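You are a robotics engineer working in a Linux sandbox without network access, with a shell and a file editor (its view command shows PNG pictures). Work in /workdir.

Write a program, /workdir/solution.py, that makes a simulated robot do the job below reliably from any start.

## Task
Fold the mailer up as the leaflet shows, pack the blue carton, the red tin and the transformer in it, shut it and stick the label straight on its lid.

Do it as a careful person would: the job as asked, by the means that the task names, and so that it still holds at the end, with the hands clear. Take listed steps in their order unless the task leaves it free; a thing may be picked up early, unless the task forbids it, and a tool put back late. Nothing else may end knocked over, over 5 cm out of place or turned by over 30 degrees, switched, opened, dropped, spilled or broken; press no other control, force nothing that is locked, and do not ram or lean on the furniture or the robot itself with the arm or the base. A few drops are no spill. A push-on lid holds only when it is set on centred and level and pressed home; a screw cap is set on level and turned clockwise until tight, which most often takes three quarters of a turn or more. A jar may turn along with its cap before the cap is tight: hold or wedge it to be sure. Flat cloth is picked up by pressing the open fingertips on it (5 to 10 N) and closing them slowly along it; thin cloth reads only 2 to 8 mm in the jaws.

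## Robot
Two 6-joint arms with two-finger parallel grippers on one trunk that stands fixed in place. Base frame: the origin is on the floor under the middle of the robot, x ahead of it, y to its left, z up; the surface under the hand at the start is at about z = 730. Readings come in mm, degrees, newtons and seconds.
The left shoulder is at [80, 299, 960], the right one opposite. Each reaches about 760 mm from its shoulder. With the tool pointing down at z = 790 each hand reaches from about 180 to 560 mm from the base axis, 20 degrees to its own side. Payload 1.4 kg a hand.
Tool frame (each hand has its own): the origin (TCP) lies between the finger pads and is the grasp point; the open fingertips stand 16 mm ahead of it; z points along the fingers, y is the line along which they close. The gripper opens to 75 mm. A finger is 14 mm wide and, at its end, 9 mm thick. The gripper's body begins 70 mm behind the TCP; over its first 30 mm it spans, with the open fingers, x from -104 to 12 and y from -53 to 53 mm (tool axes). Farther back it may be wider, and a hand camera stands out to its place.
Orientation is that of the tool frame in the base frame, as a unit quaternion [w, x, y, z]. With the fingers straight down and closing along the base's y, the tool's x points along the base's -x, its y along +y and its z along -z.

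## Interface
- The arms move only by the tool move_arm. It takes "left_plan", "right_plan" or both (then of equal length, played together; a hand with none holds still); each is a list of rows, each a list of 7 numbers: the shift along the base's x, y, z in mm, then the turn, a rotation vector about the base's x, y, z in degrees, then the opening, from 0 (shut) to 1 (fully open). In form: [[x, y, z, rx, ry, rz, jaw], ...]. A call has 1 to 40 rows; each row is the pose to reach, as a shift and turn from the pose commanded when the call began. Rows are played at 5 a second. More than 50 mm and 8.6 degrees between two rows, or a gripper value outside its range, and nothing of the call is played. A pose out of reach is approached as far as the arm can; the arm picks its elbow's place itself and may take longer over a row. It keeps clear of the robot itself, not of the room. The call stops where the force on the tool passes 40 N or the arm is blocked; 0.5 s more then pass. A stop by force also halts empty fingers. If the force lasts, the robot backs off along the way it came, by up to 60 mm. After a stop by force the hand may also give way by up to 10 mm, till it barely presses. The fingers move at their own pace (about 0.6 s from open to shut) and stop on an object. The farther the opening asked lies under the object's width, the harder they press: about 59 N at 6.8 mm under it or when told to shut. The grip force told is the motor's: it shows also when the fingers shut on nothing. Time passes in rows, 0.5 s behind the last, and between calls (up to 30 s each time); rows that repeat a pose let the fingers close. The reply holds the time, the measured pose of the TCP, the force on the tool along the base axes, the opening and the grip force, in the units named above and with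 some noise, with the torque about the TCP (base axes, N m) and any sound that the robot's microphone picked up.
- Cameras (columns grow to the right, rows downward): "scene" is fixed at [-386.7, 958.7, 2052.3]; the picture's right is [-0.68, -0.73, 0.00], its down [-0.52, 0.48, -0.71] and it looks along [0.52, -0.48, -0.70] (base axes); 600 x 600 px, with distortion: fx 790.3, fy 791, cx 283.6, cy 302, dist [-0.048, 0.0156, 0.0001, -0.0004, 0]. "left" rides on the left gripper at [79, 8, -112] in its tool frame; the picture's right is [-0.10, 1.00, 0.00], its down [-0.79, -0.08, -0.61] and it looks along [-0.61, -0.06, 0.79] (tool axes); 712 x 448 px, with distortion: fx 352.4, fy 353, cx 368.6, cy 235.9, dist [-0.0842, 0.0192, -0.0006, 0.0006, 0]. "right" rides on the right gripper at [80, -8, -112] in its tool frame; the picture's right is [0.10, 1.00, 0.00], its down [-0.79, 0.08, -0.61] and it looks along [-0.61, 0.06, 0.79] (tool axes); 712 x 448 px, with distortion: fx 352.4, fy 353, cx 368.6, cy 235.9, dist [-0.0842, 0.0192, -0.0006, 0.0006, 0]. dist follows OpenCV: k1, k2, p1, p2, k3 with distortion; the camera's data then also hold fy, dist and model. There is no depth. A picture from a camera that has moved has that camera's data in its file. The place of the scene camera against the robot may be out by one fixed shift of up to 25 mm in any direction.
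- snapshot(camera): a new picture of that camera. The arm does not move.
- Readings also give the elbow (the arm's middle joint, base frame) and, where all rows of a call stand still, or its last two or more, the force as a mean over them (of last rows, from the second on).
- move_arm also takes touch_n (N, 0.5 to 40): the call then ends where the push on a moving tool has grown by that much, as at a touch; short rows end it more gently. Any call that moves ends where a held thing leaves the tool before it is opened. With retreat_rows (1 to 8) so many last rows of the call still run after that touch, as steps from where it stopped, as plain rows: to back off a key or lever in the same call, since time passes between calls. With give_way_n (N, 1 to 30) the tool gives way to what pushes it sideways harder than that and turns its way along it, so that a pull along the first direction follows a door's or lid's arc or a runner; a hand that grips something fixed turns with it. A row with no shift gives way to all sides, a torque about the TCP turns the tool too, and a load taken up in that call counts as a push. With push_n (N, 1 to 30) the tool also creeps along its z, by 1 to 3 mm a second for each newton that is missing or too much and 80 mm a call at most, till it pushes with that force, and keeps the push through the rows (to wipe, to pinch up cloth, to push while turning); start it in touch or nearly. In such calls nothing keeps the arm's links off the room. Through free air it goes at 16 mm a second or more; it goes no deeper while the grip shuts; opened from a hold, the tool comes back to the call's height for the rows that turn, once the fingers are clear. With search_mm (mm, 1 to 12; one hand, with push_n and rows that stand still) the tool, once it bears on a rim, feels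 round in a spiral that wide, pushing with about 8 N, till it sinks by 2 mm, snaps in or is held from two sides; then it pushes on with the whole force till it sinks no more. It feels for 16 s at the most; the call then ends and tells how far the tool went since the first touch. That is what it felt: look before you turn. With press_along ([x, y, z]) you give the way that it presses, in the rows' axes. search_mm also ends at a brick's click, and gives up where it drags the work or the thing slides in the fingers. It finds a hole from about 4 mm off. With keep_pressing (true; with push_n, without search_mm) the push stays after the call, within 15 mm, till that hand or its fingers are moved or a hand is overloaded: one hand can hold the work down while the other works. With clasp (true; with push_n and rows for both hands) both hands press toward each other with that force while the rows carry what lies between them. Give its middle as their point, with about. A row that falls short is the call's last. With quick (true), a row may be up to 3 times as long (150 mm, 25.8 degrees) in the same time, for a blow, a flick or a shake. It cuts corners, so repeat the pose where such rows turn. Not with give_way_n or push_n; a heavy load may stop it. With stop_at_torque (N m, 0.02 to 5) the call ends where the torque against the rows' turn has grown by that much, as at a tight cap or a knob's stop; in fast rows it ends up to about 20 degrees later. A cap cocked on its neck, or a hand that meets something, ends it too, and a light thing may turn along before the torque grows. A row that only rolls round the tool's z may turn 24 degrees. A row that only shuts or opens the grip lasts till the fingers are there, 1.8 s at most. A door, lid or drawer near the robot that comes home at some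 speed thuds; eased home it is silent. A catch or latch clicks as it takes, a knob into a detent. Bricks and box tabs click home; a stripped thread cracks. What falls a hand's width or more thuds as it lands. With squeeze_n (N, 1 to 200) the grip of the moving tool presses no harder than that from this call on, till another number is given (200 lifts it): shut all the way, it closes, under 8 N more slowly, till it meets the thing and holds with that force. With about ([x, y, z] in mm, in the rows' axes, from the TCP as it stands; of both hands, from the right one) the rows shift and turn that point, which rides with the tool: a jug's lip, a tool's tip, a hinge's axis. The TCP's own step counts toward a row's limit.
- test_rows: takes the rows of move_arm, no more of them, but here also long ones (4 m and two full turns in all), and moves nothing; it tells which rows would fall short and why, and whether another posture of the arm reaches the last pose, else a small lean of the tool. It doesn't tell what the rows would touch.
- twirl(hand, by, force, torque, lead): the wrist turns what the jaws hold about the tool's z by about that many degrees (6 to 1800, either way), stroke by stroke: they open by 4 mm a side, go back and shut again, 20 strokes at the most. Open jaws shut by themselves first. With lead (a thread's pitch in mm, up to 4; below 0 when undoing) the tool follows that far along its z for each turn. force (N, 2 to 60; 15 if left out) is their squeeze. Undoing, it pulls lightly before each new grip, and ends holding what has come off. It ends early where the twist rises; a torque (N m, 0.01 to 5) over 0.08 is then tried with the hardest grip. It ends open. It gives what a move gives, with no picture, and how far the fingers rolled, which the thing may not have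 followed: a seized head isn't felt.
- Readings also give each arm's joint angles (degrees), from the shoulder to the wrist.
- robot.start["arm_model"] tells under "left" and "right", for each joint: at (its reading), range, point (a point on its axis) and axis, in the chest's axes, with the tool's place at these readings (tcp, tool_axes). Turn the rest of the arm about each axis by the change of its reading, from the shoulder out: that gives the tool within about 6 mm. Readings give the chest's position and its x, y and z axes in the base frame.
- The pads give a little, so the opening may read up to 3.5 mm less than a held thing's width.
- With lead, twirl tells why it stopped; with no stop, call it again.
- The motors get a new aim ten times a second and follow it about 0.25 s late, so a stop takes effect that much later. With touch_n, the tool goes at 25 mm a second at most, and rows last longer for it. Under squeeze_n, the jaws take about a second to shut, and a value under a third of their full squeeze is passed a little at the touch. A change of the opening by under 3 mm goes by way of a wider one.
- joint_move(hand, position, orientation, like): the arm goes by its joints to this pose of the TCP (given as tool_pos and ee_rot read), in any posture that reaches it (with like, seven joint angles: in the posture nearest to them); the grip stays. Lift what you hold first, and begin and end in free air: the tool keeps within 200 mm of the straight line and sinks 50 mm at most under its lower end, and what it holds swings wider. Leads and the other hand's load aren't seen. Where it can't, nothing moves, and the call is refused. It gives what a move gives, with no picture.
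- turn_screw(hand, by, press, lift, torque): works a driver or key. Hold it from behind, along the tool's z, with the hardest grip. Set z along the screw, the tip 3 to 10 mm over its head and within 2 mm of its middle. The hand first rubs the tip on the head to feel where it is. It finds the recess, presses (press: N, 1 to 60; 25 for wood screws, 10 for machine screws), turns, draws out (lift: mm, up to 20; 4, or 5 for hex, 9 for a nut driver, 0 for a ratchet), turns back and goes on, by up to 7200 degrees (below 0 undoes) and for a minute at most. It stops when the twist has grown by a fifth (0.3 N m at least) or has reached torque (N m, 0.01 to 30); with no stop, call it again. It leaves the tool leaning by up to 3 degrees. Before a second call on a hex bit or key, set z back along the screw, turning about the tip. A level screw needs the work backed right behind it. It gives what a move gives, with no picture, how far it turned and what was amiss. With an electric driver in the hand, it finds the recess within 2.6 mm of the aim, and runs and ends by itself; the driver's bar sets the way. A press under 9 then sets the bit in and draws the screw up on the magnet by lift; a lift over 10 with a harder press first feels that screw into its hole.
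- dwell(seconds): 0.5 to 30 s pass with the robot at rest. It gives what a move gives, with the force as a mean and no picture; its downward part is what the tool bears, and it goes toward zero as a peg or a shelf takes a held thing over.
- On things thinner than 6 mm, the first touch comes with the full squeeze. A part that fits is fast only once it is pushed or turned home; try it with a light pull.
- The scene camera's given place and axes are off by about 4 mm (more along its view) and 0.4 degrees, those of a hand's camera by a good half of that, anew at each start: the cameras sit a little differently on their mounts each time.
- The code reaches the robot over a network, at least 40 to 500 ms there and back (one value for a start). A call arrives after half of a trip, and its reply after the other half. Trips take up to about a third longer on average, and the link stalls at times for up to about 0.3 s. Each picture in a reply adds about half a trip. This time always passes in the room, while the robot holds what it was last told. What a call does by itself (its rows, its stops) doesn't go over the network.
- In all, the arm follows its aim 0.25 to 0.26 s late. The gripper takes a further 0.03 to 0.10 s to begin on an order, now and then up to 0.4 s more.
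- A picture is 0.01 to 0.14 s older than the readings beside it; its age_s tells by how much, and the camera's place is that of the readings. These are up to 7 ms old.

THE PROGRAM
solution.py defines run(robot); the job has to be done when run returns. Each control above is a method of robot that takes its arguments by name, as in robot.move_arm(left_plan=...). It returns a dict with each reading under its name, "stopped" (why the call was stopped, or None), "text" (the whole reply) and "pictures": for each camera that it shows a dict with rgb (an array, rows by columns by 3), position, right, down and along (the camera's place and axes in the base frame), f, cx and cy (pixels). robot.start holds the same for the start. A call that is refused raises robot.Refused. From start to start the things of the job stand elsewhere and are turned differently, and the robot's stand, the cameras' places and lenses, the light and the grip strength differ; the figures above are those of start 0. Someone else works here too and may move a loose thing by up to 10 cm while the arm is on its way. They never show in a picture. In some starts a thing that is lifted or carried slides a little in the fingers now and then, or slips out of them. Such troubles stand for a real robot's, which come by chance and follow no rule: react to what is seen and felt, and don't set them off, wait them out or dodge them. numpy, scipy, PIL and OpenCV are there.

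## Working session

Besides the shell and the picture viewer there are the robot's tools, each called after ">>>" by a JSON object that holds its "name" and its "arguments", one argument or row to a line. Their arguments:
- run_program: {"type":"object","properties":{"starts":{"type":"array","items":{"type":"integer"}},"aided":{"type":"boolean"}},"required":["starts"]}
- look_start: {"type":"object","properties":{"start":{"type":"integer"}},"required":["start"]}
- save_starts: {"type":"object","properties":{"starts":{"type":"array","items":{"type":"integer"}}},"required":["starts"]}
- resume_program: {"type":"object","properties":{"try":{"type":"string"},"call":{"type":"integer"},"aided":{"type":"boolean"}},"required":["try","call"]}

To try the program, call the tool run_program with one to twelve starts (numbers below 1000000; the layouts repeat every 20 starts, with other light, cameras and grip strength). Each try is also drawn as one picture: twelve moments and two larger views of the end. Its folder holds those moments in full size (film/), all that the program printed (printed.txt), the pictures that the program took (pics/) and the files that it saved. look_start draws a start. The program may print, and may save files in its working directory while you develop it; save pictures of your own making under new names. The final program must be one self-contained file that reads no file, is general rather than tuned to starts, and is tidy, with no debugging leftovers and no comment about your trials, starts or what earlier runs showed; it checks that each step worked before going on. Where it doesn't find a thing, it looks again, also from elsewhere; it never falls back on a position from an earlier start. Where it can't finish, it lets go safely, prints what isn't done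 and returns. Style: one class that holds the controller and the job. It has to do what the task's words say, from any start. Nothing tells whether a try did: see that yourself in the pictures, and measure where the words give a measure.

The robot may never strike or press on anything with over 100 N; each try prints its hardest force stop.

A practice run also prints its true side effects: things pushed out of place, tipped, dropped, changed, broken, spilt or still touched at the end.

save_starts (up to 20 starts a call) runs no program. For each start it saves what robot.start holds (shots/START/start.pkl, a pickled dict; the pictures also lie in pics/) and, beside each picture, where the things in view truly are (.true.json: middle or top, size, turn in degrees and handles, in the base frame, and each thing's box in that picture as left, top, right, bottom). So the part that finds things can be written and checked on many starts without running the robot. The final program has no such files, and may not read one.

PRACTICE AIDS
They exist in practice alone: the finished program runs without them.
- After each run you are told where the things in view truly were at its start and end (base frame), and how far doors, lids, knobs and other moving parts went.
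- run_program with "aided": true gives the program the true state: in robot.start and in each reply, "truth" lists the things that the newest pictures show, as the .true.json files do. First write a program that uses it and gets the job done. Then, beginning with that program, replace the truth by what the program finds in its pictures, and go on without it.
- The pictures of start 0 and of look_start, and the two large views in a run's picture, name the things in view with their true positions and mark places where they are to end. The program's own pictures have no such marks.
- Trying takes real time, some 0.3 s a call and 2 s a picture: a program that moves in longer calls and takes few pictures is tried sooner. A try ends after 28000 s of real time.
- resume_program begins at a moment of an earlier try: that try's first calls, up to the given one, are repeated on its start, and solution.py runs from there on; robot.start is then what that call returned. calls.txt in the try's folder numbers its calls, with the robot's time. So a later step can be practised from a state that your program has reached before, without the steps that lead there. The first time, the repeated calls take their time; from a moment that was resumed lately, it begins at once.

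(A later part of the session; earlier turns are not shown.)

```bash
cd /workdir; cat src/d_fold.py
```

```text
    # ---- holding and feeling

    def check(self, holds, otherwise):
        if not holds:
            raise self.Failed(otherwise)

    def has_card(self, hand):
        return 0.7 < self.width(hand) < 6

    def hold_down(self, hand, place, rot, over, force=22, level=CARD):
        """Presses on a lying panel with the shut fingers."""
        corner = min(((x, y, TIP) for x in (-6, 7) for y in (-7.5, 7.5)), key=lambda p: (rot @ p)[2])

        def tip(z, share=0.0):
            return self.at([*place, level + z], rot, 0, corner, (0, 0, -share * force))

        depth = 2
        self.reach(hand, [tip(z) for z in (over, 20, 12, 5, 2, -1)] + [tip(-depth, 0.7)], hold=1)
        for _ in range(4):
            missing = force - self.state[hand + "_wrist_force"][2]
            if missing < 4:
                break
            depth += missing / 5
            self.go(hand, [tip(-depth, 0.7)], step=2, hold=1)

    def hold_floor(self, hand):
        self.hold_down(hand, (-41, 47 * SIDE[hand]), self.tilt(-2, 21 * SIDE[hand], -86 * SIDE[hand]), 128)

    def leave_floor(self, hand):
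        here = self.here(hand)
        self.go(hand, [self.moved(here, [4 * (z > 0), SIDE[hand] * y, z]) for y, z in ((0, 0), (0, 20), (25, 90), (110, 130))])

    def feel_board(self, hand, at_height, on_tool):
        """The height at which a fingertip's corner meets the board."""
        self.go(hand, [at_height(6)])
        for z in np.arange(0, -8, -1.5):
            self.go(hand, [at_height(z)], step=2, hold=1)
            if self.state[hand + "_wrist_force"][2] > 4.5:
                break
        return self.fingertip(hand, on_tool)[2]

    def overshoot(self, hand):
        """How far the fingertips stand beyond their waypoint, in the mailer's axes."""
        (pos, rot), goal = self.pose(hand), self.goal[hand]
        return (pos - goal.pos + TIP * (rot - goal.rot)[:, 2]) @ self.turn(z=self.box[2])

    def follow(self, hand):
        """Takes the mailer to be where the hand that holds it has got to."""
        self.box[:2] = self.placed(self.overshoot(hand))[:2]
        self.goal[hand] = None

    # ---- front and back wall

    def front_grip(self, front, jaw=0.0, back=0.0, out=0.0, centred=False):
        """The right hand at the front wall's edge. Past the wrist's reach the jaws open and one finger presses on."""
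        over = max(0, front - 122)
        jaw = max(jaw, 3 + 0.45 * over if over else 0)
        point = self.on("front", {"back": back, "front": front}, (-103.5 - 0.7 * out, 25 - 0.7 * out, 0), lying="back")
        return self.at(point + [0.1 * over, 0, 0], self.tilt(back + front - over - 90, -52, 90), jaw,
                       (0, max(CARD, 0 if centred else jaw) / 2, TIP), np.array([6.75, 0, -13.5]) * min(1, over / 20))

    def ear_grip(self, back, jaw=0.0, tool=None, out=0.0, centred=False):
        """The left hand at the flat left ear of the back wall, which it turns the wall by."""
        tool = back if tool is None else tool
        over = max(0, tool - 122)
        jaw = max(jaw, 3 + 0.45 * over if over else 0)
        centred = centred or not jaw
        point = self.on("left back ear", {"back": back}, (101, 108 + out, centred * CARD / 2))
        return self.at(point - [0.1 * over, 0, 0], self.tilt(90 - tool + over, 32, 90), jaw,
                       (0, 0 if centred else -jaw / 2, TIP), np.array([-4, 0, -6]) * min(1, over / 8))

    def lift_floor(self):
        """With the back wall held down, rolls the floor up by the front edge; ends with that edge pinched.

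        A first small lift leaves the edge a little off the board, and tells where it gives under the finger."""
        low, high, corner = self.tilt(-4, -34, 90), self.tilt(-27.3, -36, 71.7), (7, WIDE / 2, TIP)

        def flat(x, z, force=0.0):
            return self.at([x, 20, z], low, WIDE, corner, (force, 0, 0))

        def lifted(angle, share=1.0, sink=0.0):
            point = self.on("front", {"back": angle, "front": angle / 4}, (sink - 117.5, 20, 0), lying="back")
            return self.at(point + [1 + give * np.interp(angle, [40, 75], [1, 0]), 0, board - 2],
                           self.blend(low, high, (angle - 25) / 35), WIDE, corner,
                           (share * np.interp(angle, [20, 45, 65], [7, 5, 2]), 0, 0))

        self.reach("right", [flat(-110, 70), flat(-121, 30)])
        board, give = self.feel_board("right", lambda z: flat(-121, z), corner), 0
        self.go("right", [flat(-121, board - 1)] + [flat(-116, board - 1, 7)] * 2 + [lifted(a) for a in (2, 5, 10, 16, 16)], step=10)
        give = self.overshoot("right")[0]
        if give > 11:
            self.go("right", [flat(-110, 70)])
            return False
        self.go("right", [lifted(a) for a in (19, 22, 22, 15, 8)] + [flat(-119, 4), flat(-122, 2), flat(-122, board - 2.5)], hold=1)
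        self.go("right", [flat(-121, board - 1)] + [flat(give - 116, board - 1, 7)] * 2 + [lifted(a) for a in (2, 5, 10, 16)], step=10)
        self.go("right", [lifted(a, 1, max(0, a - 62)) for a in (22, 28, 34, 41, 48, 56, 64, 70, 76, 82)])
        self.wait(5)
        self.go("right", [lifted(a, 0.3, 20) for a in (70, 60, 50)])
        self.go("right", [self.front_grip(3, jaw, back=52) for jaw in (WIDE, 45, 19)])
        self.go("right", [self.front_grip(3, back=52)], hold=3)
        return self.has_card("right")

    def make_room(self):
        """Pushes a blank that lies close to the robot outward, by the near edges of its inner walls."""
        way = min(NEAREST - self.box[0], 28)
        corner = {hand: (7, 7.5 * SIDE[hand], TIP) for hand in HANDS}

        def tip(hand, x, z):
            return self.at([x, SIDE[hand] * 185, z], self.tilt(3, 8 * SIDE[hand], -90 * SIDE[hand]), 0, corner[hand])

        if way > 4:
            self.move({h: self.via(h, tip(h, 0, 0).rot) + [tip(h, -62, 90), tip(h, -62, 20)] for h in HANDS})
            board = {h: self.feel_board(h, lambda z: tip(h, -62, z), corner[h]) for h in HANDS}
            self.both(lambda h: [tip(h, -62, board[h]), tip(h, way - 53, board[h]), tip(h, way - 60, 4), tip(h, way - 62, 40)], step=8)
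            self.box[0] += way
            self.locate()

    def raise_front(self):
        for _ in range(3):
            self.make_room()
            self.hold_down("left", (95, 70), self.tilt(16, 37.2, -100.4), 78)
            lifted = any(self.lift_floor() for _ in range(3))
            here = self.here("left")
            self.go("left", [here, self.moved(here, back=30), self.moved(here, [-45, 70, 50], back=35)])
            if lifted:
                break
            self.locate(("back", "lid"))
        self.check(lifted, "the front edge could not be lifted")
        path = [self.front_grip(front, back=back) for back, front in ((45, 12), (35, 28), (25, 45), (15, 63), (6, 80), (0, 90))]
        self.box[0] = min(self.box[0], self.home[0] + 4)
        self.go("right", path + [self.front_grip(a) for a in (92, 100, 112, 122)], hold=1)
        self.follow("right")
        self.go("right", [self.front_grip(a) for a in (127, 132, 138, 144, 149)], hold=1)
        self.wait(8)
        self.go("right", [self.front_grip(a, 16.5) for a in (144, 138, 130, 123, 115, 107, 99)]
                + [self.front_grip(88, 16.5, centred=True)])
        self.go("right", [self.front_grip(88, jaw, centred=True) for jaw in (7.5, 0)], hold=2)
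        self.folds.update(front=84, back=40)
        self.check(self.has_card("right"), "the front wall did not stay in the hand")

    def raise_back(self):
        beside = self.ear_grip(40, WIDE, 80, out=60, centred=True)
        self.reach("left", [self.moved(beside, [0, 0, 60])]
                   + [self.ear_grip(45, 56, 77, out, centred=True) for out in (40, 0)], hold=1)
        self.go("left", [self.ear_grip(back, jaw, max(75, back)) for back, jaw in (
            (40, 45), (50, 34), (60, 22.5), (70, 15), (80, 9), (82, 0))], hold=3)
        self.check(self.has_card("left"), "the back wall's ear was missed")
        self.go("right", [self.front_grip(88, jaw, out=out, centred=True) for jaw, out in (
            (7.5, 0), (16.5, 0), (16.5, 50), (16.5, 110))] + [self.parked("right")])
        self.go("left", [self.ear_grip(a) for a in (90, 100, 111, 122)], hold=1)
        self.follow("left")
        self.go("left", [self.ear_grip(a) for a in (127, 132, 138, 143)], hold=1)
        self.wait(8)
        self.go("left", [self.ear_grip(a, 16.5) for a in (138, 130, 123, 114, 105, 96)]
                + [self.ear_grip(a, jaw, out=out, centred=True) for a, jaw, out in ((85, 22.5, 0), (80, 30, 0), (80, 30, 70))])
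        self.folds.update(back=74)
        self.locate(("front", "back", "lid"))
        self.check(self.folds["front"] > 70 and self.folds["back"] > 55, "the front and back wall do not stand")

    # ---- side walls

    def fold_ear(self, hand, wall):
        """Sweeps an ear in with the pad of one finger, well past square so that it stays in."""
        ear, side, end = f"{hand} {wall} ear", SIDE[hand], 1 if wall == "back" else -1
        opening, postures = EAR_SWEEP[ear]

        def sweep(angle, share=1.0, up=0.0, jaw=None):
            folds = {**self.folds, ear: angle}
            gap = np.interp(angle, [25, 85, 100, 115], [opening, 10, 10, 0])
            point = end * np.interp(angle, [0, 70, 100, 150], [71, 79, 80, 78]), side * 136, -4.5
            rot = self.tilt(*(np.interp(angle, (-8, 40, 90, 150), column) for column in zip(*postures)))
            return self.at(self.on(ear, folds, point) + [0, 0, up], rot, gap if jaw is None else jaw,
                           (0, -end * (gap / 2 + 3.75), 14),
                           share * np.interp(angle, [0, 20, 160], [0, 1.5, 2.5]) * self.normal(ear, folds))

        start = sweep(-8 if wall == "back" else -14, 0)
        self.reach(hand, [self.moved(start, [end * x, side * y, z]) for x, y, z in (
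            (5, 42, 95), (10, 30, 35), (10, 8, 8), (0, 0, 0))])
        self.go(hand, [sweep(a) for a in (0, 10, 20, 32, 45, 60, 75, 90, 102, 114, 126, 138, 155)], hold=18)
        up = -10 if hand == "left" else 0
        back = [sweep(a, share, up * k, 0) for a, share, k in (
            (140, 0.5, 0.2), (125, 0.3, 0.7), (110, 0.1, 1), (95, 0, 1), (78, 0, 1), (78, 0, 1), (78, 0, 1))]
        self.go(hand, back + [self.moved(back[-1], [-8, side * 25, 10]), self.moved(back[-1], [-10, side * 45, 60])])
        self.folds[ear] = 91

    def secure_ear(self, hand, wall):
        """Folds an ear in, again if need be, till the hand's camera sees that it no longer stands out."""
        ear = f"{hand} {wall} ear"
        for _ in range(3):
            self.fold_ear(hand, wall)
            self.reach(hand, [self.lookout(hand)], hold=1)
            if self.support([self.look(hand)], {ear: 90}, {ear: 5}) > 0:
                return
            self.folds[ear] = 15
            self.leave_floor(OTHER[hand])
            self.locate(("front", "back", "lid", ear))
            self.hold_floor(OTHER[hand])
        raise self.Failed(f"the {ear} did not stay in")

    def slide_out(self):
        """Squares the mailer up by its front wall, far enough from the robot for the wrists to have room."""
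        def grip(front, jaw=0.0, out=0.0):
            return self.front_grip(front, jaw, out=out, centred=True)

        self.reach("right", [grip(88, 34, 110), grip(86, 34, 50), grip(86, 34), grip(88, 22.5), grip(88, 11), grip(88)], hold=3)
        self.check(self.has_card("right"), "the front wall was missed")
        self.box = np.array([max(352, self.home[0]), self.home[1], 0])
        self.go("right", [self.moved(grip(90), [0, 0, 3])], step=8, hold=2)
        self.go("right", [grip(90, 7.5), grip(90, 16.5), grip(90, 16.5, 50), grip(90, 16.5, 110)])

    def side_folds(self, hand, outer, top, inner):
        return {hand + " outer": outer, hand + " top": top, hand + " inner": inner}

    def at_edge(self, hand, y, z, force=0.0):
        """The shut fingers beside a lying side, with their inner corner at this distance from the middle and this height."""
        side = SIDE[hand]
        return self.at([-6, side * y, z], self.tilt(-16, 2 * side, 0), 0, (7, -7.5 * side, TIP), (0, -side * force, 0))

    def crease_side(self, hand):
        """Lifts the side's far edge by friction, so that it stays up far enough for a finger to get under it."""
        side, tip = SIDE[hand], partial(self.at_edge, hand)

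        def edge(outer, top, inner, force=5.0, sink=1.5):
            point = self.on(hand + " inner", self.side_folds(hand, outer, top, inner), (0, side * 215.6, CARD / 2))
            return tip(side * point[1] - give, board + point[2] - CARD / 2 - sink, force)

        def catch():
            return [tip(221.5, board - 1)] + [tip(215 - give, board - 1, 5)] * 2 + [edge(1, 1, 1), edge(3, 3, 2), edge(5, 5, 4)]

        board, give = self.feel_board(hand, partial(tip, 222), (7, -7.5 * side, TIP)), 0
        self.go(hand, catch() + [edge(8, 7, 6)], step=10, hold=1)
        give = -side * self.overshoot(hand)[1] - 1.5
        if give > 9:
            return False
        self.go(hand, [tip(214, 15, 3), tip(220, 4), tip(223, 2), tip(223, board - 2.5)], hold=1)
        self.go(hand, catch() + [edge(7, 10, 7), edge(8, 20, 10, 4, 2.5), edge(8, 33, 12, 4, 3), edge(8, 48, 14, 3, 3)], step=10, hold=6)
        self.go(hand, [edge(5, 38, 8, 1, 3), edge(0, 27, 2, 0, 3), tip(222, 26)], step=10)
        return True

    def rolling(self, hand, outer, curl, out=0.0):
        """The fingers on the inner wall as the side rises and curls in; they open to straddle the outer wall."""
        side, angle = SIDE[hand], outer + curl
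        folds = self.side_folds(hand, outer, 0.75 * curl, 0.25 * curl)
        point = self.on(hand + " inner", folds, (-10, side * (158.5 + np.interp(angle, [36, 100, 240], [48, 38, 42])), -4.5))
        lean = np.interp(angle, [60, 130], [26, 30])
        gap = (96.3 - side * point[1] + np.interp(angle, [150, 200], [12, 0])) / self.cos(lean) - 3.75
        gap = np.interp(angle, [125, 160], [0, 1]) * np.clip(gap, 0, WIDE)
        push = self.normal(hand + " inner", folds) * np.interp(angle, [30, 60, 130, 240], [0, 2, 2.5, 3])
        push[1] *= np.interp(angle, [100, 130], [1, 0])
        rot = self.turn(x=-side * lean) @ self.tilt(-np.interp(angle, [70, 170], [14, 19]), 0, 0)
        return self.at(point + [0, side * out, 0], rot, gap, (0, -side * (gap / 2 + 3.75), 12), push)

    def closing(self, hand, curl, lean, depth, clear=1.0, force=2.5):
        """One finger outside the outer wall, the other on the inner wall as it swings down."""
        side, top = SIDE[hand], min(95, curl - 35)
        folds = self.side_folds(hand, 89, top, curl - top)
        point = self.on(hand + " inner", folds, (-12, side * (158.5 + depth), -4.2))
        if curl > 155:
            point[2] = max(point[2], 62.4 + depth * self.cos(curl) + 4.2 * self.sin(curl))
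        span = 94.3 + clear - side * point[1]
        gap = span / self.cos(lean) if lean > 0 else span * self.cos(lean) - (59.8 - point[2]) * self.sin(lean)
        gap = np.clip(gap - 3.75, 0, WIDE)
        return self.at(point, self.turn(x=-side * lean) @ self.tilt(-21, 0, 0), gap, (0, -side * (gap / 2 + 3.75), 12),
                       self.normal(hand + " inner", folds) * [force, 0, force])

    def raise_side(self, hand):
        """Nudges aside what lies at the side's far edge, gets a finger under it and carries the side up till its outer wall stands."""
        def low(outer, by, out=0.0):
            return self.moved(self.rolling(hand, outer, 40, out), [0, 0, -by])

        self.reach(hand, [self.at_edge(hand, y, z) for y, z in ((205, 110), (205, 50), (205, 7), (238, 7), (222, 7))], step=20)
        for _ in range(3):
            if self.crease_side(hand):
                self.go(hand, [low(-6, -10, 22), low(-6, 8, 22), low(-6, 8, 11)])
                self.go(hand, [low(0, 8, 3), low(8, 6), low(18, 4), low(32, 2)] + [self.rolling(hand, *angles) for angles in (
                    (46, 40), (60, 40), (75, 40), (84, 44), (85, 55))], step=12)
                views = [self.look(h) for h in HANDS]
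                if self.support(views, self.side_folds(hand, 83, 40, 15), self.side_folds(hand, 10, 20, 5)) > 0:
                    return
            self.go(hand, [self.moved(self.here(hand), [0, 20 * SIDE[hand], 50]), self.at_edge(hand, 222, 110), self.at_edge(hand, 222, 60)])
        raise self.Failed(f"the {hand} side did not come up")

    def square_walls(self):
        """The left hand pushes the front wall upright and holds the back wall so, which lowers the ears' tips."""
        rot, here = self.tilt(-2, 25, -86), self.here("left")

        def behind(front, up=0.0):
            return self.at(self.on("front", {"front": front}, (-105, 55, -4.5)) + [0, 0, up], rot, 0, (0, 3.75, 14))

        self.go("left", [here, self.moved(here, [8, 0, 20]), self.moved(here, [8, 20, 75]), behind(55, 45), behind(60)])
        self.go("left", [behind(a) for a in (70, 80, 87, 92)], hold=1)
        self.go("left", [behind(80), behind(70), behind(66, 60), self.at([-50, 170, 150], rot)])
        self.reach("left", [self.moved(self.ear_grip(70, 60, 80, 60, centred=True), [0, 0, 60])]
                   + [self.ear_grip(72, 52, 80, out, centred=True) for out in (40, 0)], hold=1)
        self.go("left", [self.ear_grip(66, 34, 80), self.ear_grip(76, 19, 82), self.ear_grip(86, 9),
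                         self.ear_grip(88), self.ear_grip(89)], hold=3)
        self.check(self.has_card("left"), "the back wall's ear was missed")

    def latch_side(self, hand):
        """Swings the inner wall down, squeezes it to the outer wall and draws it down till its tabs click."""
        self.go(hand, [self.closing(hand, *pose) for pose in (
            (102, 27, 42), (112, 22, 43), (124, 12, 45), (135, 3, 47), (146, -5, 49), (156, -10, 50))], step=12)
        home = self.closing(hand, 181, -9, 48, clear=0, force=0)
        shut = home._replace(jaw=0)
        self.clicked = False
        self.go(hand, [self.closing(hand, 164, -10, 50), self.closing(hand, 171, -10, 49), self.closing(hand, 177, -10, 48, -1),
                       home._replace(jaw=home.jaw - 2.25), shut], hold=4, squeeze_n=45)
        self.go(hand, [shut], hold=4, squeeze_n=8)
        for depth, force in ((2, 5), (4, 9), (6, 12)):
            self.go(hand, [self.moved(shut, [0, 0, -depth])._replace(push=force * shut.rot[:, 2])], hold=2)
            if self.clicked:
                break
        self.go(hand, [self.here(hand, 0), self.here(hand, 26)], hold=2, squeeze_n=200)
        free = self.here(hand, 52)._replace(rot=self.turn(z=self.box[2]) @ self.tilt(-21, 0, 0))
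        self.go(hand, [self.moved(free, [-5, 0, z]) for z in (8, 70, 110)])
        self.folds.update(self.side_folds(hand, 89, 82, 98), front=86, back=88)

    def seat_side(self, hand):
        """Checks that a rolled wall stands, and presses its top down level."""
        def above(z, force=0.0):
            return self.at([-18, SIDE[hand] * 88.5, z], self.tilt(-21, 0, 0), 0, (7, 0, TIP), (0, 0, -force))

        views = self.locate(("front", "back", "lid"))
        self.check(self.support(views, {}, self.side_folds(hand, 55, 60, 45)) > 0, f"the {hand} wall did not latch")
        self.reach(hand, [above(130), above(80)])
        lag = self.settle(hand, above(68), tries=2) * [1, 1, 0]
        self.go(hand, [self.moved(above(z, force), lag) for z, force in ((65, 0), (62, 0), (60, 8), (58, 14), (56, 20))], hold=4)
        self.go(hand, [above(66), above(110)])
        self.check(self.clicked, f"the tabs of the {hand} wall did not click")
        self.folds.update(self.side_folds(hand, 89.5, 87, 93))

    def fold_right_ears(self):
        self.hold_floor("left")
        self.secure_ear("right", "back")
        self.leave_floor("left")
        self.slide_out()
        self.locate(("front", "back", "lid"))

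    def fold_right_side(self):
        self.hold_floor("left")
        self.secure_ear("right", "front")
        self.raise_side("right")
        self.square_walls()
        self.go("right", [self.rolling("right", 85, curl) for curl in (72, 90)], step=12)
        self.latch_side("right")
        self.go("left", [self.ear_grip(a, jaw, out=out, centred=True) for a, jaw, out in (
            (88, 11, 0), (87, 22.5, 0), (87, 30, 0), (87, 30, 70))])
        self.seat_side("right")

    def fold_left_side(self):
        self.hold_floor("right")
        for wall in ("back", "front"):
            self.secure_ear("left", wall)
        self.raise_side("left")
        self.go("left", [self.rolling("left", 85, curl) for curl in (72, 90)], step=12)
        self.leave_floor("right")
        self.latch_side("left")
        self.seat_side("left")

    # ---- the lid

    def fold_wings(self):
        """Pinches both wings up, then squeezes them against the lid so that they stay square to it."""
        def posture(hand):
            return self.tilt(0, 47, -90) if hand == "left" else self.tilt(0, -50, 90)

        def wing(hand, angle, x, y, z):
            return self.on(hand + " wing", {**self.folds, hand + " wing": angle}, (x, SIDE[hand] * y, z))

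        def pinch(hand, angle, jaw=0.0, back=0.0):
            rot = self.turn(z=SIDE[hand] * angle) @ posture(hand)
            return self.moved(self.at(wing(hand, angle, 187.5, 118, CARD / 2), rot, jaw), back=back)

        def claw(hand, angle, force=0.0, gap=42.0, out=0.0):
            return self.at(wing(hand, angle, 185.5, 115, 0) + [0, SIDE[hand] * out, 0], posture(hand), gap,
                           (-6, -SIDE[hand] * gap / 2, TIP), (0, -SIDE[hand] * force, 0))

        def release(hand, gap, out=0.0):
            point = self.on("lid", self.folds, (185.5, SIDE[hand] * 56, -gap / 12)) + [0, SIDE[hand] * out, 0.4 * out]
            return self.at(point, posture(hand), gap, (-6, SIDE[hand] * gap / 2, TIP))

        self.both(lambda h: [pinch(h, 0, 45, back=70), pinch(h, 0, 45)], hold=1)
        self.both(lambda h: [pinch(h, 0, 22.5), pinch(h, 0)], hold=3)
        self.check(all(map(self.has_card, HANDS)), "a wing of the lid was missed")
        self.both(lambda h: [pinch(h, angle) for angle in (15, 30, 45, 60, 72, 84)], hold=8)
        self.both(lambda h: [pinch(h, 70), pinch(h, 55), pinch(h, 48, 11), pinch(h, 46, 22.5), pinch(h, 46, 22.5, 50)])
        self.both(lambda h: [claw(h, 35, out=45), claw(h, 35, out=8)], hold=1)
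        self.both(lambda h: [claw(h, *pose) for pose in ((45, 1), (60, 2), (75, 3), (90, 4), (105, 4))], step=12, hold=1)
        self.both(lambda h: [claw(h, *pose) for pose in ((118, 4, 36), (130, 3, 29), (141, 2.5, 23), (152, 2, 15.5 + 1.5 * SIDE[h]))],
                  step=12, hold=1)
        self.wait(2)
        self.both(lambda h: [release(h, *pose) for pose in ((30,), (50,), (70,), (70,), (70,), (70, 40), (70, 100))], step=20)
        self.folds.update({hand + " wing": 88 for hand in HANDS})
        views = self.locate(("lid", "flap"))
        self.check(all(self.support(views, {}, {hand + " wing": 45}) > 0 for hand in HANDS), "the lid's wings did not stay in")

    def bend_flap(self):
        """Pinches the tuck flap over and presses it on with the rear finger; tells whether it went down far enough."""
        def grip(flap, jaw=0.0, back=0.0):
            point = self.on("flap", {**self.folds, "flap": flap}, (276, -35, CARD / 2))
            return self.moved(self.at(point, self.tilt(-flap, -54, 90), jaw, (0, 0, 12)), back=back)

        def press(flap, tool, force, jaw=60.0):
            point = self.on("flap", {**self.folds, "flap": flap}, (274, -35, 0))
            return self.at(point, self.tilt(-tool, -54, 90), jaw, (0, -jaw / 2, TIP), (0.27 * force, 0, -force))

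        def height():
            return self.fingertip("right", (0, -30, TIP))[2]

        rest = self.folds["flap"]
        self.reach("right", [grip(rest, 50, back=70), grip(rest, 50)], hold=1)
        self.go("right", [grip(rest, 22.5), grip(rest)], hold=3)
        if not self.has_card("right"):
            self.go("right", [grip(rest, 50)] * 3 + [grip(rest, 50, back=70)])
            return False
        self.go("right", [grip(a) for a in (15, 30, 45, 60, 74) if a > rest], hold=1)
        self.go("right", [press(77, 74, force, jaw) for jaw, force in ((7.5, 3), (22.5, 4.5), (37.5, 4.5), (60, 4.5))], hold=1)
        self.go("right", [press(87, 68, 5), press(99, 62, 5.3), press(112, 56, 5.3)], hold=1)
        bears = height() > 150
        for force in np.arange(6, 13, 0.8):
            if height() > 168:
                self.go("right", [press(112, 56, force)], hold=1)
        self.wait(4)
        bent = bears and height() < 168
        self.go("right", [press(100, 56, 3.5), press(80, 56, 1), press(58, 56, 0), self.moved(press(45, 52, 0), back=70)])
        self.folds["flap"] = 68 if bent else 36
        return bent

    def crease_flap(self):
        for _ in range(3):
            bent = self.bend_flap()
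            self.locate(("lid",))
            if bent:
                return
        raise self.Failed("the tuck flap did not stay bent")

    def at_lid(self, panel, reach, lid, flap, pitch, gap, push):
        """The right hand from the side, with one finger on the lid or its flap at some reach from their crease."""
        back, side = np.interp(lid, [5, 35], [86.5, 91]), 1 if panel == "flap" else -1
        point = self.on(panel, {"back": back, "lid": lid + 90 - back, "flap": flap}, (232 + side * reach, -25, 0))
        return self.at(point, self.turn(z=-5 - self.box[2]) @ self.tilt(-pitch, -66, 90), gap, (7, side * gap / 2, TIP), push)

    def on_lid(self, lid, force=0.0, pitch=0.0, gap=64.0):
        return self.at_lid("lid", 32, lid, 0, pitch, gap, (-force * self.cos(lid), 0, -force * self.sin(lid)))

    def carry_lid(self):
        """Leans the lid by its flap till their ridge sits between the jaws, then squeezes the flap in behind the front wall."""
        def ridge(lid, flap, gap=48.0, push=(-1.2, 0, -4), slant=None):
            return self.at_lid("flap", 32, lid, flap, max(-30, lid - (slant or 90 - flap / 2)), gap, push)

        rest = self.folds["back"] + self.folds["lid"] - 90
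        gripped = min(rest + 16, 58)
        squeezed = np.linspace(max(gripped, 44), max(gripped, 53), 4)
        above = ridge(rest, 38, push=(0, 0, 0), slant=30)
        self.reach("right", [self.moved(above, [0, -80, 30]), above])
        self.settle("right", ridge(rest, 50, push=(0, 0, 0), slant=30))
        self.go("right", [ridge(rest + share * (gripped - rest), flap, push=(-0.3 * force, 0, -force), slant=30 + 16 * share)
                          for share, flap, force in ((0.06, 66, 0.5), (0.37, 78, 2.5), (0.7, 85, 3.5), (1, 88, 4))], step=10, hold=1)
        for lids in np.linspace(gripped, squeezed[0], 5)[1:].reshape(2, 2):
            self.go("right", [ridge(lid, 88) for lid in lids], step=10, hold=1)
        self.go("right", [ridge(lid, flap, gap, (-0.5, 0, -4))
                          for lid, flap, gap in zip(squeezed[1:], (96, 103, 110), (44.9, 41.8, 38.7))], hold=2)
        for lids in ((58, 63), (68, 72)):
            self.go("right", [ridge(lid, 110, 38.7, (0, 0, -4)) for lid in lids], step=10, hold=1)
        self.go("right", [self.on_lid(lid, 3.5, pitch, gap) for lid, pitch, gap in ((75, 30, 42), (77, 16, 50), (79, 4, 64))], hold=1)

    def see_lid(self):
        """Looks how far the lid has gone; returns the views."""
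        views = self.locate(("front",))
        shapes = [{**self.folds, "lid": lid, "flap": 86 if lid > 70 else 65} for lid in (*range(3, 84, 8), 93)]
        self.folds = max(shapes, key=lambda folds: sum(self.likeness(view, self.box, folds) for view in views))
        if self.folds["lid"] < 70:
            self.box, self.folds, _ = self.fit_mailer(views, self.box, ("lid",))
        return views

    def press_lid(self, path, seconds):
        """Presses the lid down along a path of angles and forces, and leaves it free to rise again."""
        self.go("right", [self.on_lid(*pose) for pose in path], step=8, hold=1)
        self.wait(seconds)
        self.go("right", [self.on_lid(lid) for lid in (path[-1][0] - 5, 70, 50)] + [self.moved(self.on_lid(50), back=80)])

    def shut_lid(self):
        """Shuts the lid and sees that it stays. The flap holds it by its spring, so one that has let go is first bent back."""
        for force in (10, 14, 18, 18):
            if self.folds["lid"] > 45:
                self.reach("right", [self.moved(self.on_lid(42), back=80), self.on_lid(42)])
            if 45 < self.folds["lid"] < 70:
                self.press_lid([(60, 1), (72, 3), (83, 8)], 2)
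                self.see_lid()
            if self.folds["lid"] < 70:
                self.carry_lid()
            self.press_lid([(83, 5), (87, 7), (93, force)], 6)
            self.folds.update(front=85, back=88, lid=93, flap=86)
            self.wait(30)
            self.see_lid()
            if self.folds["lid"] > 90:
                return
        raise self.Failed("the lid did not stay shut")
```

```bash
cd /workdir; cat dev/x_lid.py; cat dev/wrap.py | head -120; ls runs | tail -30
```

```text
import glob
class Lid(Dev):
    bias=np.zeros(3)
    def move(s,paths,**o):
        c=caller()
        if not(c.startswith(('shut_lid','carry_lid','press_lid')) and list(paths)==['right']): return Dev.move(s,paths,**o)
        Packer.move(s,paths,**o); n=s.robot.n
        pic=s.robot.snapshot(camera='left')['pictures']['left']; T=s.robot.T
        f={k:T['mailer '+v]['now'] for k,v in dict(back='back wall',lid='lid',flap='tuck flap').items()}
        box=s.true_box(); p,R=s.pose('right'); w=s.width('right'); fr=s.frames(f); out=[]
        for name,sd in(('lid',-1),('flap',1)):
            q=(p+R@[7,sd*w/2,16]-s.placed([0,0,0],box))@s.turn(z=box[2]); q=(q-fr[name][1])@fr[name][0]; out+=[abs(q[0]-232),-q[2]]
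        e=s.overshoot('right'); m=T['mailer']
        log('#%d %s th%.0f B%.0f f%.0f | lid d%.0f c%.1f flap r%.0f c%.1f | box'%(n,c,f['back']+f['lid']-90,f['back'],f['flap'],*out),box-s.box0,'t%g'%m['tilt'],'over',e.round(),'F',np.round(s.state['right_wrist_force']),'w%.1f'%w)
    def shut_lid(s): s.box0=s.true_box(); super().shut_lid()
def main(robot): Lid(robot).work()

# ======== development wrapper
import pickle, os, sys, time, traceback
np.set_printoptions(precision=1, suppress=True, linewidth=170)
SHORT = {'front wall':'F','back wall':'B','lid':'lid','tuck flap':'flap','left lid wing':'wL','right lid wing':'wR',
 'left front ear':'eFL','right front ear':'eFR','left back ear':'eBL','right back ear':'eBR',
 'left outer wall':'oL','left wall top':'tL','left inner wall':'iL','right outer wall':'oR','right wall top':'tR','right inner wall':'iR'}
SHORT = {'mailer '+k:v for k,v in SHORT.items()}
class Count:
    def __init__(s, r): s.r = r; s.n = 0; s.start = r.start; s.Refused = r.Refused; s.T={}; s.now={}; s.note(r.start)
    def note(s,r):
        s.now={t['name']:t for t in r.get('truth',[])}; s.T.update(s.now)
    def __getattr__(s, k):
        f = getattr(s.r, k)
        def g(**kw):
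            s.n += 1
            r = f(**kw); s.note(r)
            if k != 'snapshot':
                extra = [l for l in r['text'].split('\n') if l and not l.startswith(('clock', 'left_', 'right_', 'chest', 'left joints', 'right joints', 'stops so far')) and 'stops so far' not in l]
                if extra: log('   ! #%d' % s.n, ' | '.join(extra).replace('hand out of reach, approached as far as the arm can','SHORT').replace('; the commanded pose is now the measured one','')[:220])
            return r
        return g
LOG=[None]
def log(*a):
    if LOG[0] is None: LOG[0]=open('log.txt','w')
    print(*a,file=LOG[0],flush=True)
def caller():
    f=sys._getframe(2)
    while f.f_code.co_name in('go','both','reach','move','settle','<lambda>','wait','look','<listcomp>','travel','peek'): f=f.f_back
    return '%s:%d'%(f.f_code.co_name,f.f_lineno-f.f_code.co_firstlineno)
class Dev(Packer):
    def __init__(s,robot,path=None):
        c=Count(robot)
        if path: c.start={**c.start,'pictures':{h:{'rgb':np.ones((9,9,3))+np.arange(9)[:,None,None]} for h in HANDS}}
        super().__init__(c); s.seen={}; s.offs=np.zeros(3); s.lastm=None; s.k=0
        if path:
            s.__dict__.update(pickle.load(open(path,'rb'))); s.robot.n=s.ncalls; s.robot.T={**s.T,**s.robot.T}
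            s.goal={h:g and Waypoint(*g) for h,g in s.goal.items()}
    def save(s):
        s.wait(.5); s.ncalls=s.robot.n; s.T=s.robot.T; s.clock=s.state['clock']
        D={k:v for k,v in s.__dict__.items() if k not in('robot','state','marks')}; D['goal']={h:g and tuple(g) for h,g in s.goal.items()}
        pickle.dump(D,open('step%d.pkl'%s.k,'wb'))
    def true_box(s):
        m=s.robot.T.get('mailer'); return np.array([*m['centre'][:2],m['yaw']+90.])+s.offs if m else None
    def status(s,tag,hands=()):
        T=s.robot.now; t='#%d %s'%(s.robot.n,tag)
        if 'mailer' in T:
            m=(*np.array(T['mailer']['centre']).astype(int).tolist(),T['mailer']['yaw']+90,T['mailer']['tilt'])
            if m!=s.lastm: t+=' M(%d,%d,%d) y%g t%g'%m
            s.lastm=m
        for k,v in SHORT.items():
            if k in T and abs(T[k]['now']-s.seen.get(v,0))>=.9: s.seen[v]=T[k]['now']; t+=' %s=%.3g'%(v,T[k]['now'])
        for k in (*GOODS,'label'):
            if k in T:
                c=(*np.array(T[k]['centre']).astype(int).tolist(),T[k]['yaw'],T[k]['tilt'])
                if k in s.seen and np.abs(np.subtract(c,s.seen[k])).max()>1: t+=' %s(%d,%d,%d y%d t%d)'%(k[:4],*c)
                s.seen[k]=c
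        for h in hands:
            g=s.goal[h]; p,R=s.pose(h); e=(g.pos+16*g.rot[:,2]-p-16*R[:,2])@s.turn(z=s.box[2]) if g else np.zeros(3)
            t+=' %s e(%.0f,%.0f,%.0f) F(%.0f,%.0f,%.0f) w%.1f'%(h[0],*e,*s.state[h+'_wrist_force'],s.width(h))
        log(t)
    def move(s,paths,**o):
        c=caller()
        try: super().move(paths,**o)
        finally:
            if c[:5]!='study': s.status(c,paths)
    def wait(s,seconds):
        c=caller(); super().wait(seconds)
        if seconds>.5: s.status(c)
    def look(s,cam):
        c=caller(); n=s.robot.n; v=super().look(cam)
        if s.robot.n>n+3: log('  unsteady',c,(s.robot.n-n+1)//2)
        if c[:5]!='study' or getattr(s,'keep_all',0):
            D={k:x for k,x in v.items() if k not in('redness','warmth','card','blue','red','yellow','grey','white')}; D['rgb']=np.clip(v['rgb'],0,255).astype(np.uint8)
            D.update(truth=s.robot.now,T=dict(s.robot.T),box=s.box,folds=dict(s.folds),offs=s.offs,caller=c,home=s.home)
            os.makedirs('views',exist_ok=True); pickle.dump(D,open('views/%03d_%s.pkl'%(s.robot.n,cam),'wb'))
            s.status('look '+cam)
        return v
    def fit_arms(s,views):
        r=super().fit_arms(views)
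        if len(views)>12: log('  fit',len(views),r,s.error['left'][18:],s.error['right'][18:])
        return r
    def calibrate(s):
        super().calibrate(); t=s.true_box()
        if t is not None: s.offs=s.box-t; log('  calibrated',s.box,'offs',s.offs)
    def fit_mailer(s,views,box,loose):
        b,f,n=super().fit_mailer(views,box,loose); t=s.true_box()
        log('  located',b,'err',None if t is None else b-t,'n',n,' '.join('%s %.0f'%(k,f[k]) for k in loose))
        return b,f,n
    def support(s,views,folds,rather_than):
        v=super().support(views,folds,rather_than); log('  support %.2f against'%v,rather_than); return v
    def fit_thing(s,views,parts,pose,*a,**k):
        x,q=super().fit_thing(views,parts,pose,*a,**k); name=next((n for n,g in GOODS.items() if g.parts is parts),'label'); t=s.robot.T.get(name)
        log('  fit',name[:4],s.local(x[:3]),x[3:],'q %.2f'%q,*(('err',x[:3]-t['centre']-[*s.offs[:2],0],'%.0f'%((x[3]-t['yaw']+45)%90-45)) if t else ()))
        return x,q
    def see_bench(s,v): super().see_bench(v); log('  bench',s.bench,'abs %.0f'%(s.bench+s.home[1]-s.offs[1]))
    def best(s,ch,f,enough=4.):
        ch=list(ch); r,c=Packer.best(ch,f,enough); who=sys._getframe(1).f_code.co_name; i=[x is c for x in ch].index(True)
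        if who=='pick': log('  grasp h%d p%d%s r%.0f #%d'%((np.degrees(np.arctan2(c[0][1,0],c[0][0,0]))+s.goods[sys._getframe(1).f_locals['name']][3]+180)%360-180,c[1],' roll'*(c[4]>1),r,i))
        elif r<enough or who=='travel' and i>0: log('  %s #%d r%.0f'%(who,i,r))
        return r,c
    def work(s,last=99):
        steps=s.steps()
        while s.k<min(last,len(steps)):
            log('== step',s.k,steps[s.k][0],'call',s.robot.n,'clock %.0f'%s.state['clock'],'real %.0f'%(time.time()-T0))
            steps[s.k][1](); s.k+=1; s.save()
        if s.k==len(steps): s.both(lambda h:[s.parked(h)]); log('DONE clock',s.state['clock'])
T0=time.time()
def run(robot):
    try: main(robot)
    except Exception as e:
        log('FAILED',repr(e),' < '.join('%s:%d'%(f.name,f.lineno) for f in traceback.extract_tb(e.__traceback__)[::-1][:6]))
        if not isinstance(e,Packer.Failed): log(traceback.format_exc()[-600:])
        for c in('scene',*HANDS): robot.snapshot(camera=c)
    log('real %.0f s'%(time.time()-T0))
102_start33
102_start34
102_start36
102_start38
103_start21
104_start20
104_start21
104_start23
104_start26
104_start28
104_start29
104_start32
104_start33
104_start35
104_start36
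104_start37
104_start39
105_start20
106_start20
106_start21
106_start23
106_start24
106_start25
106_start27
106_start28
106_start29
106_start33
106_start35
106_start37
106_start39
```

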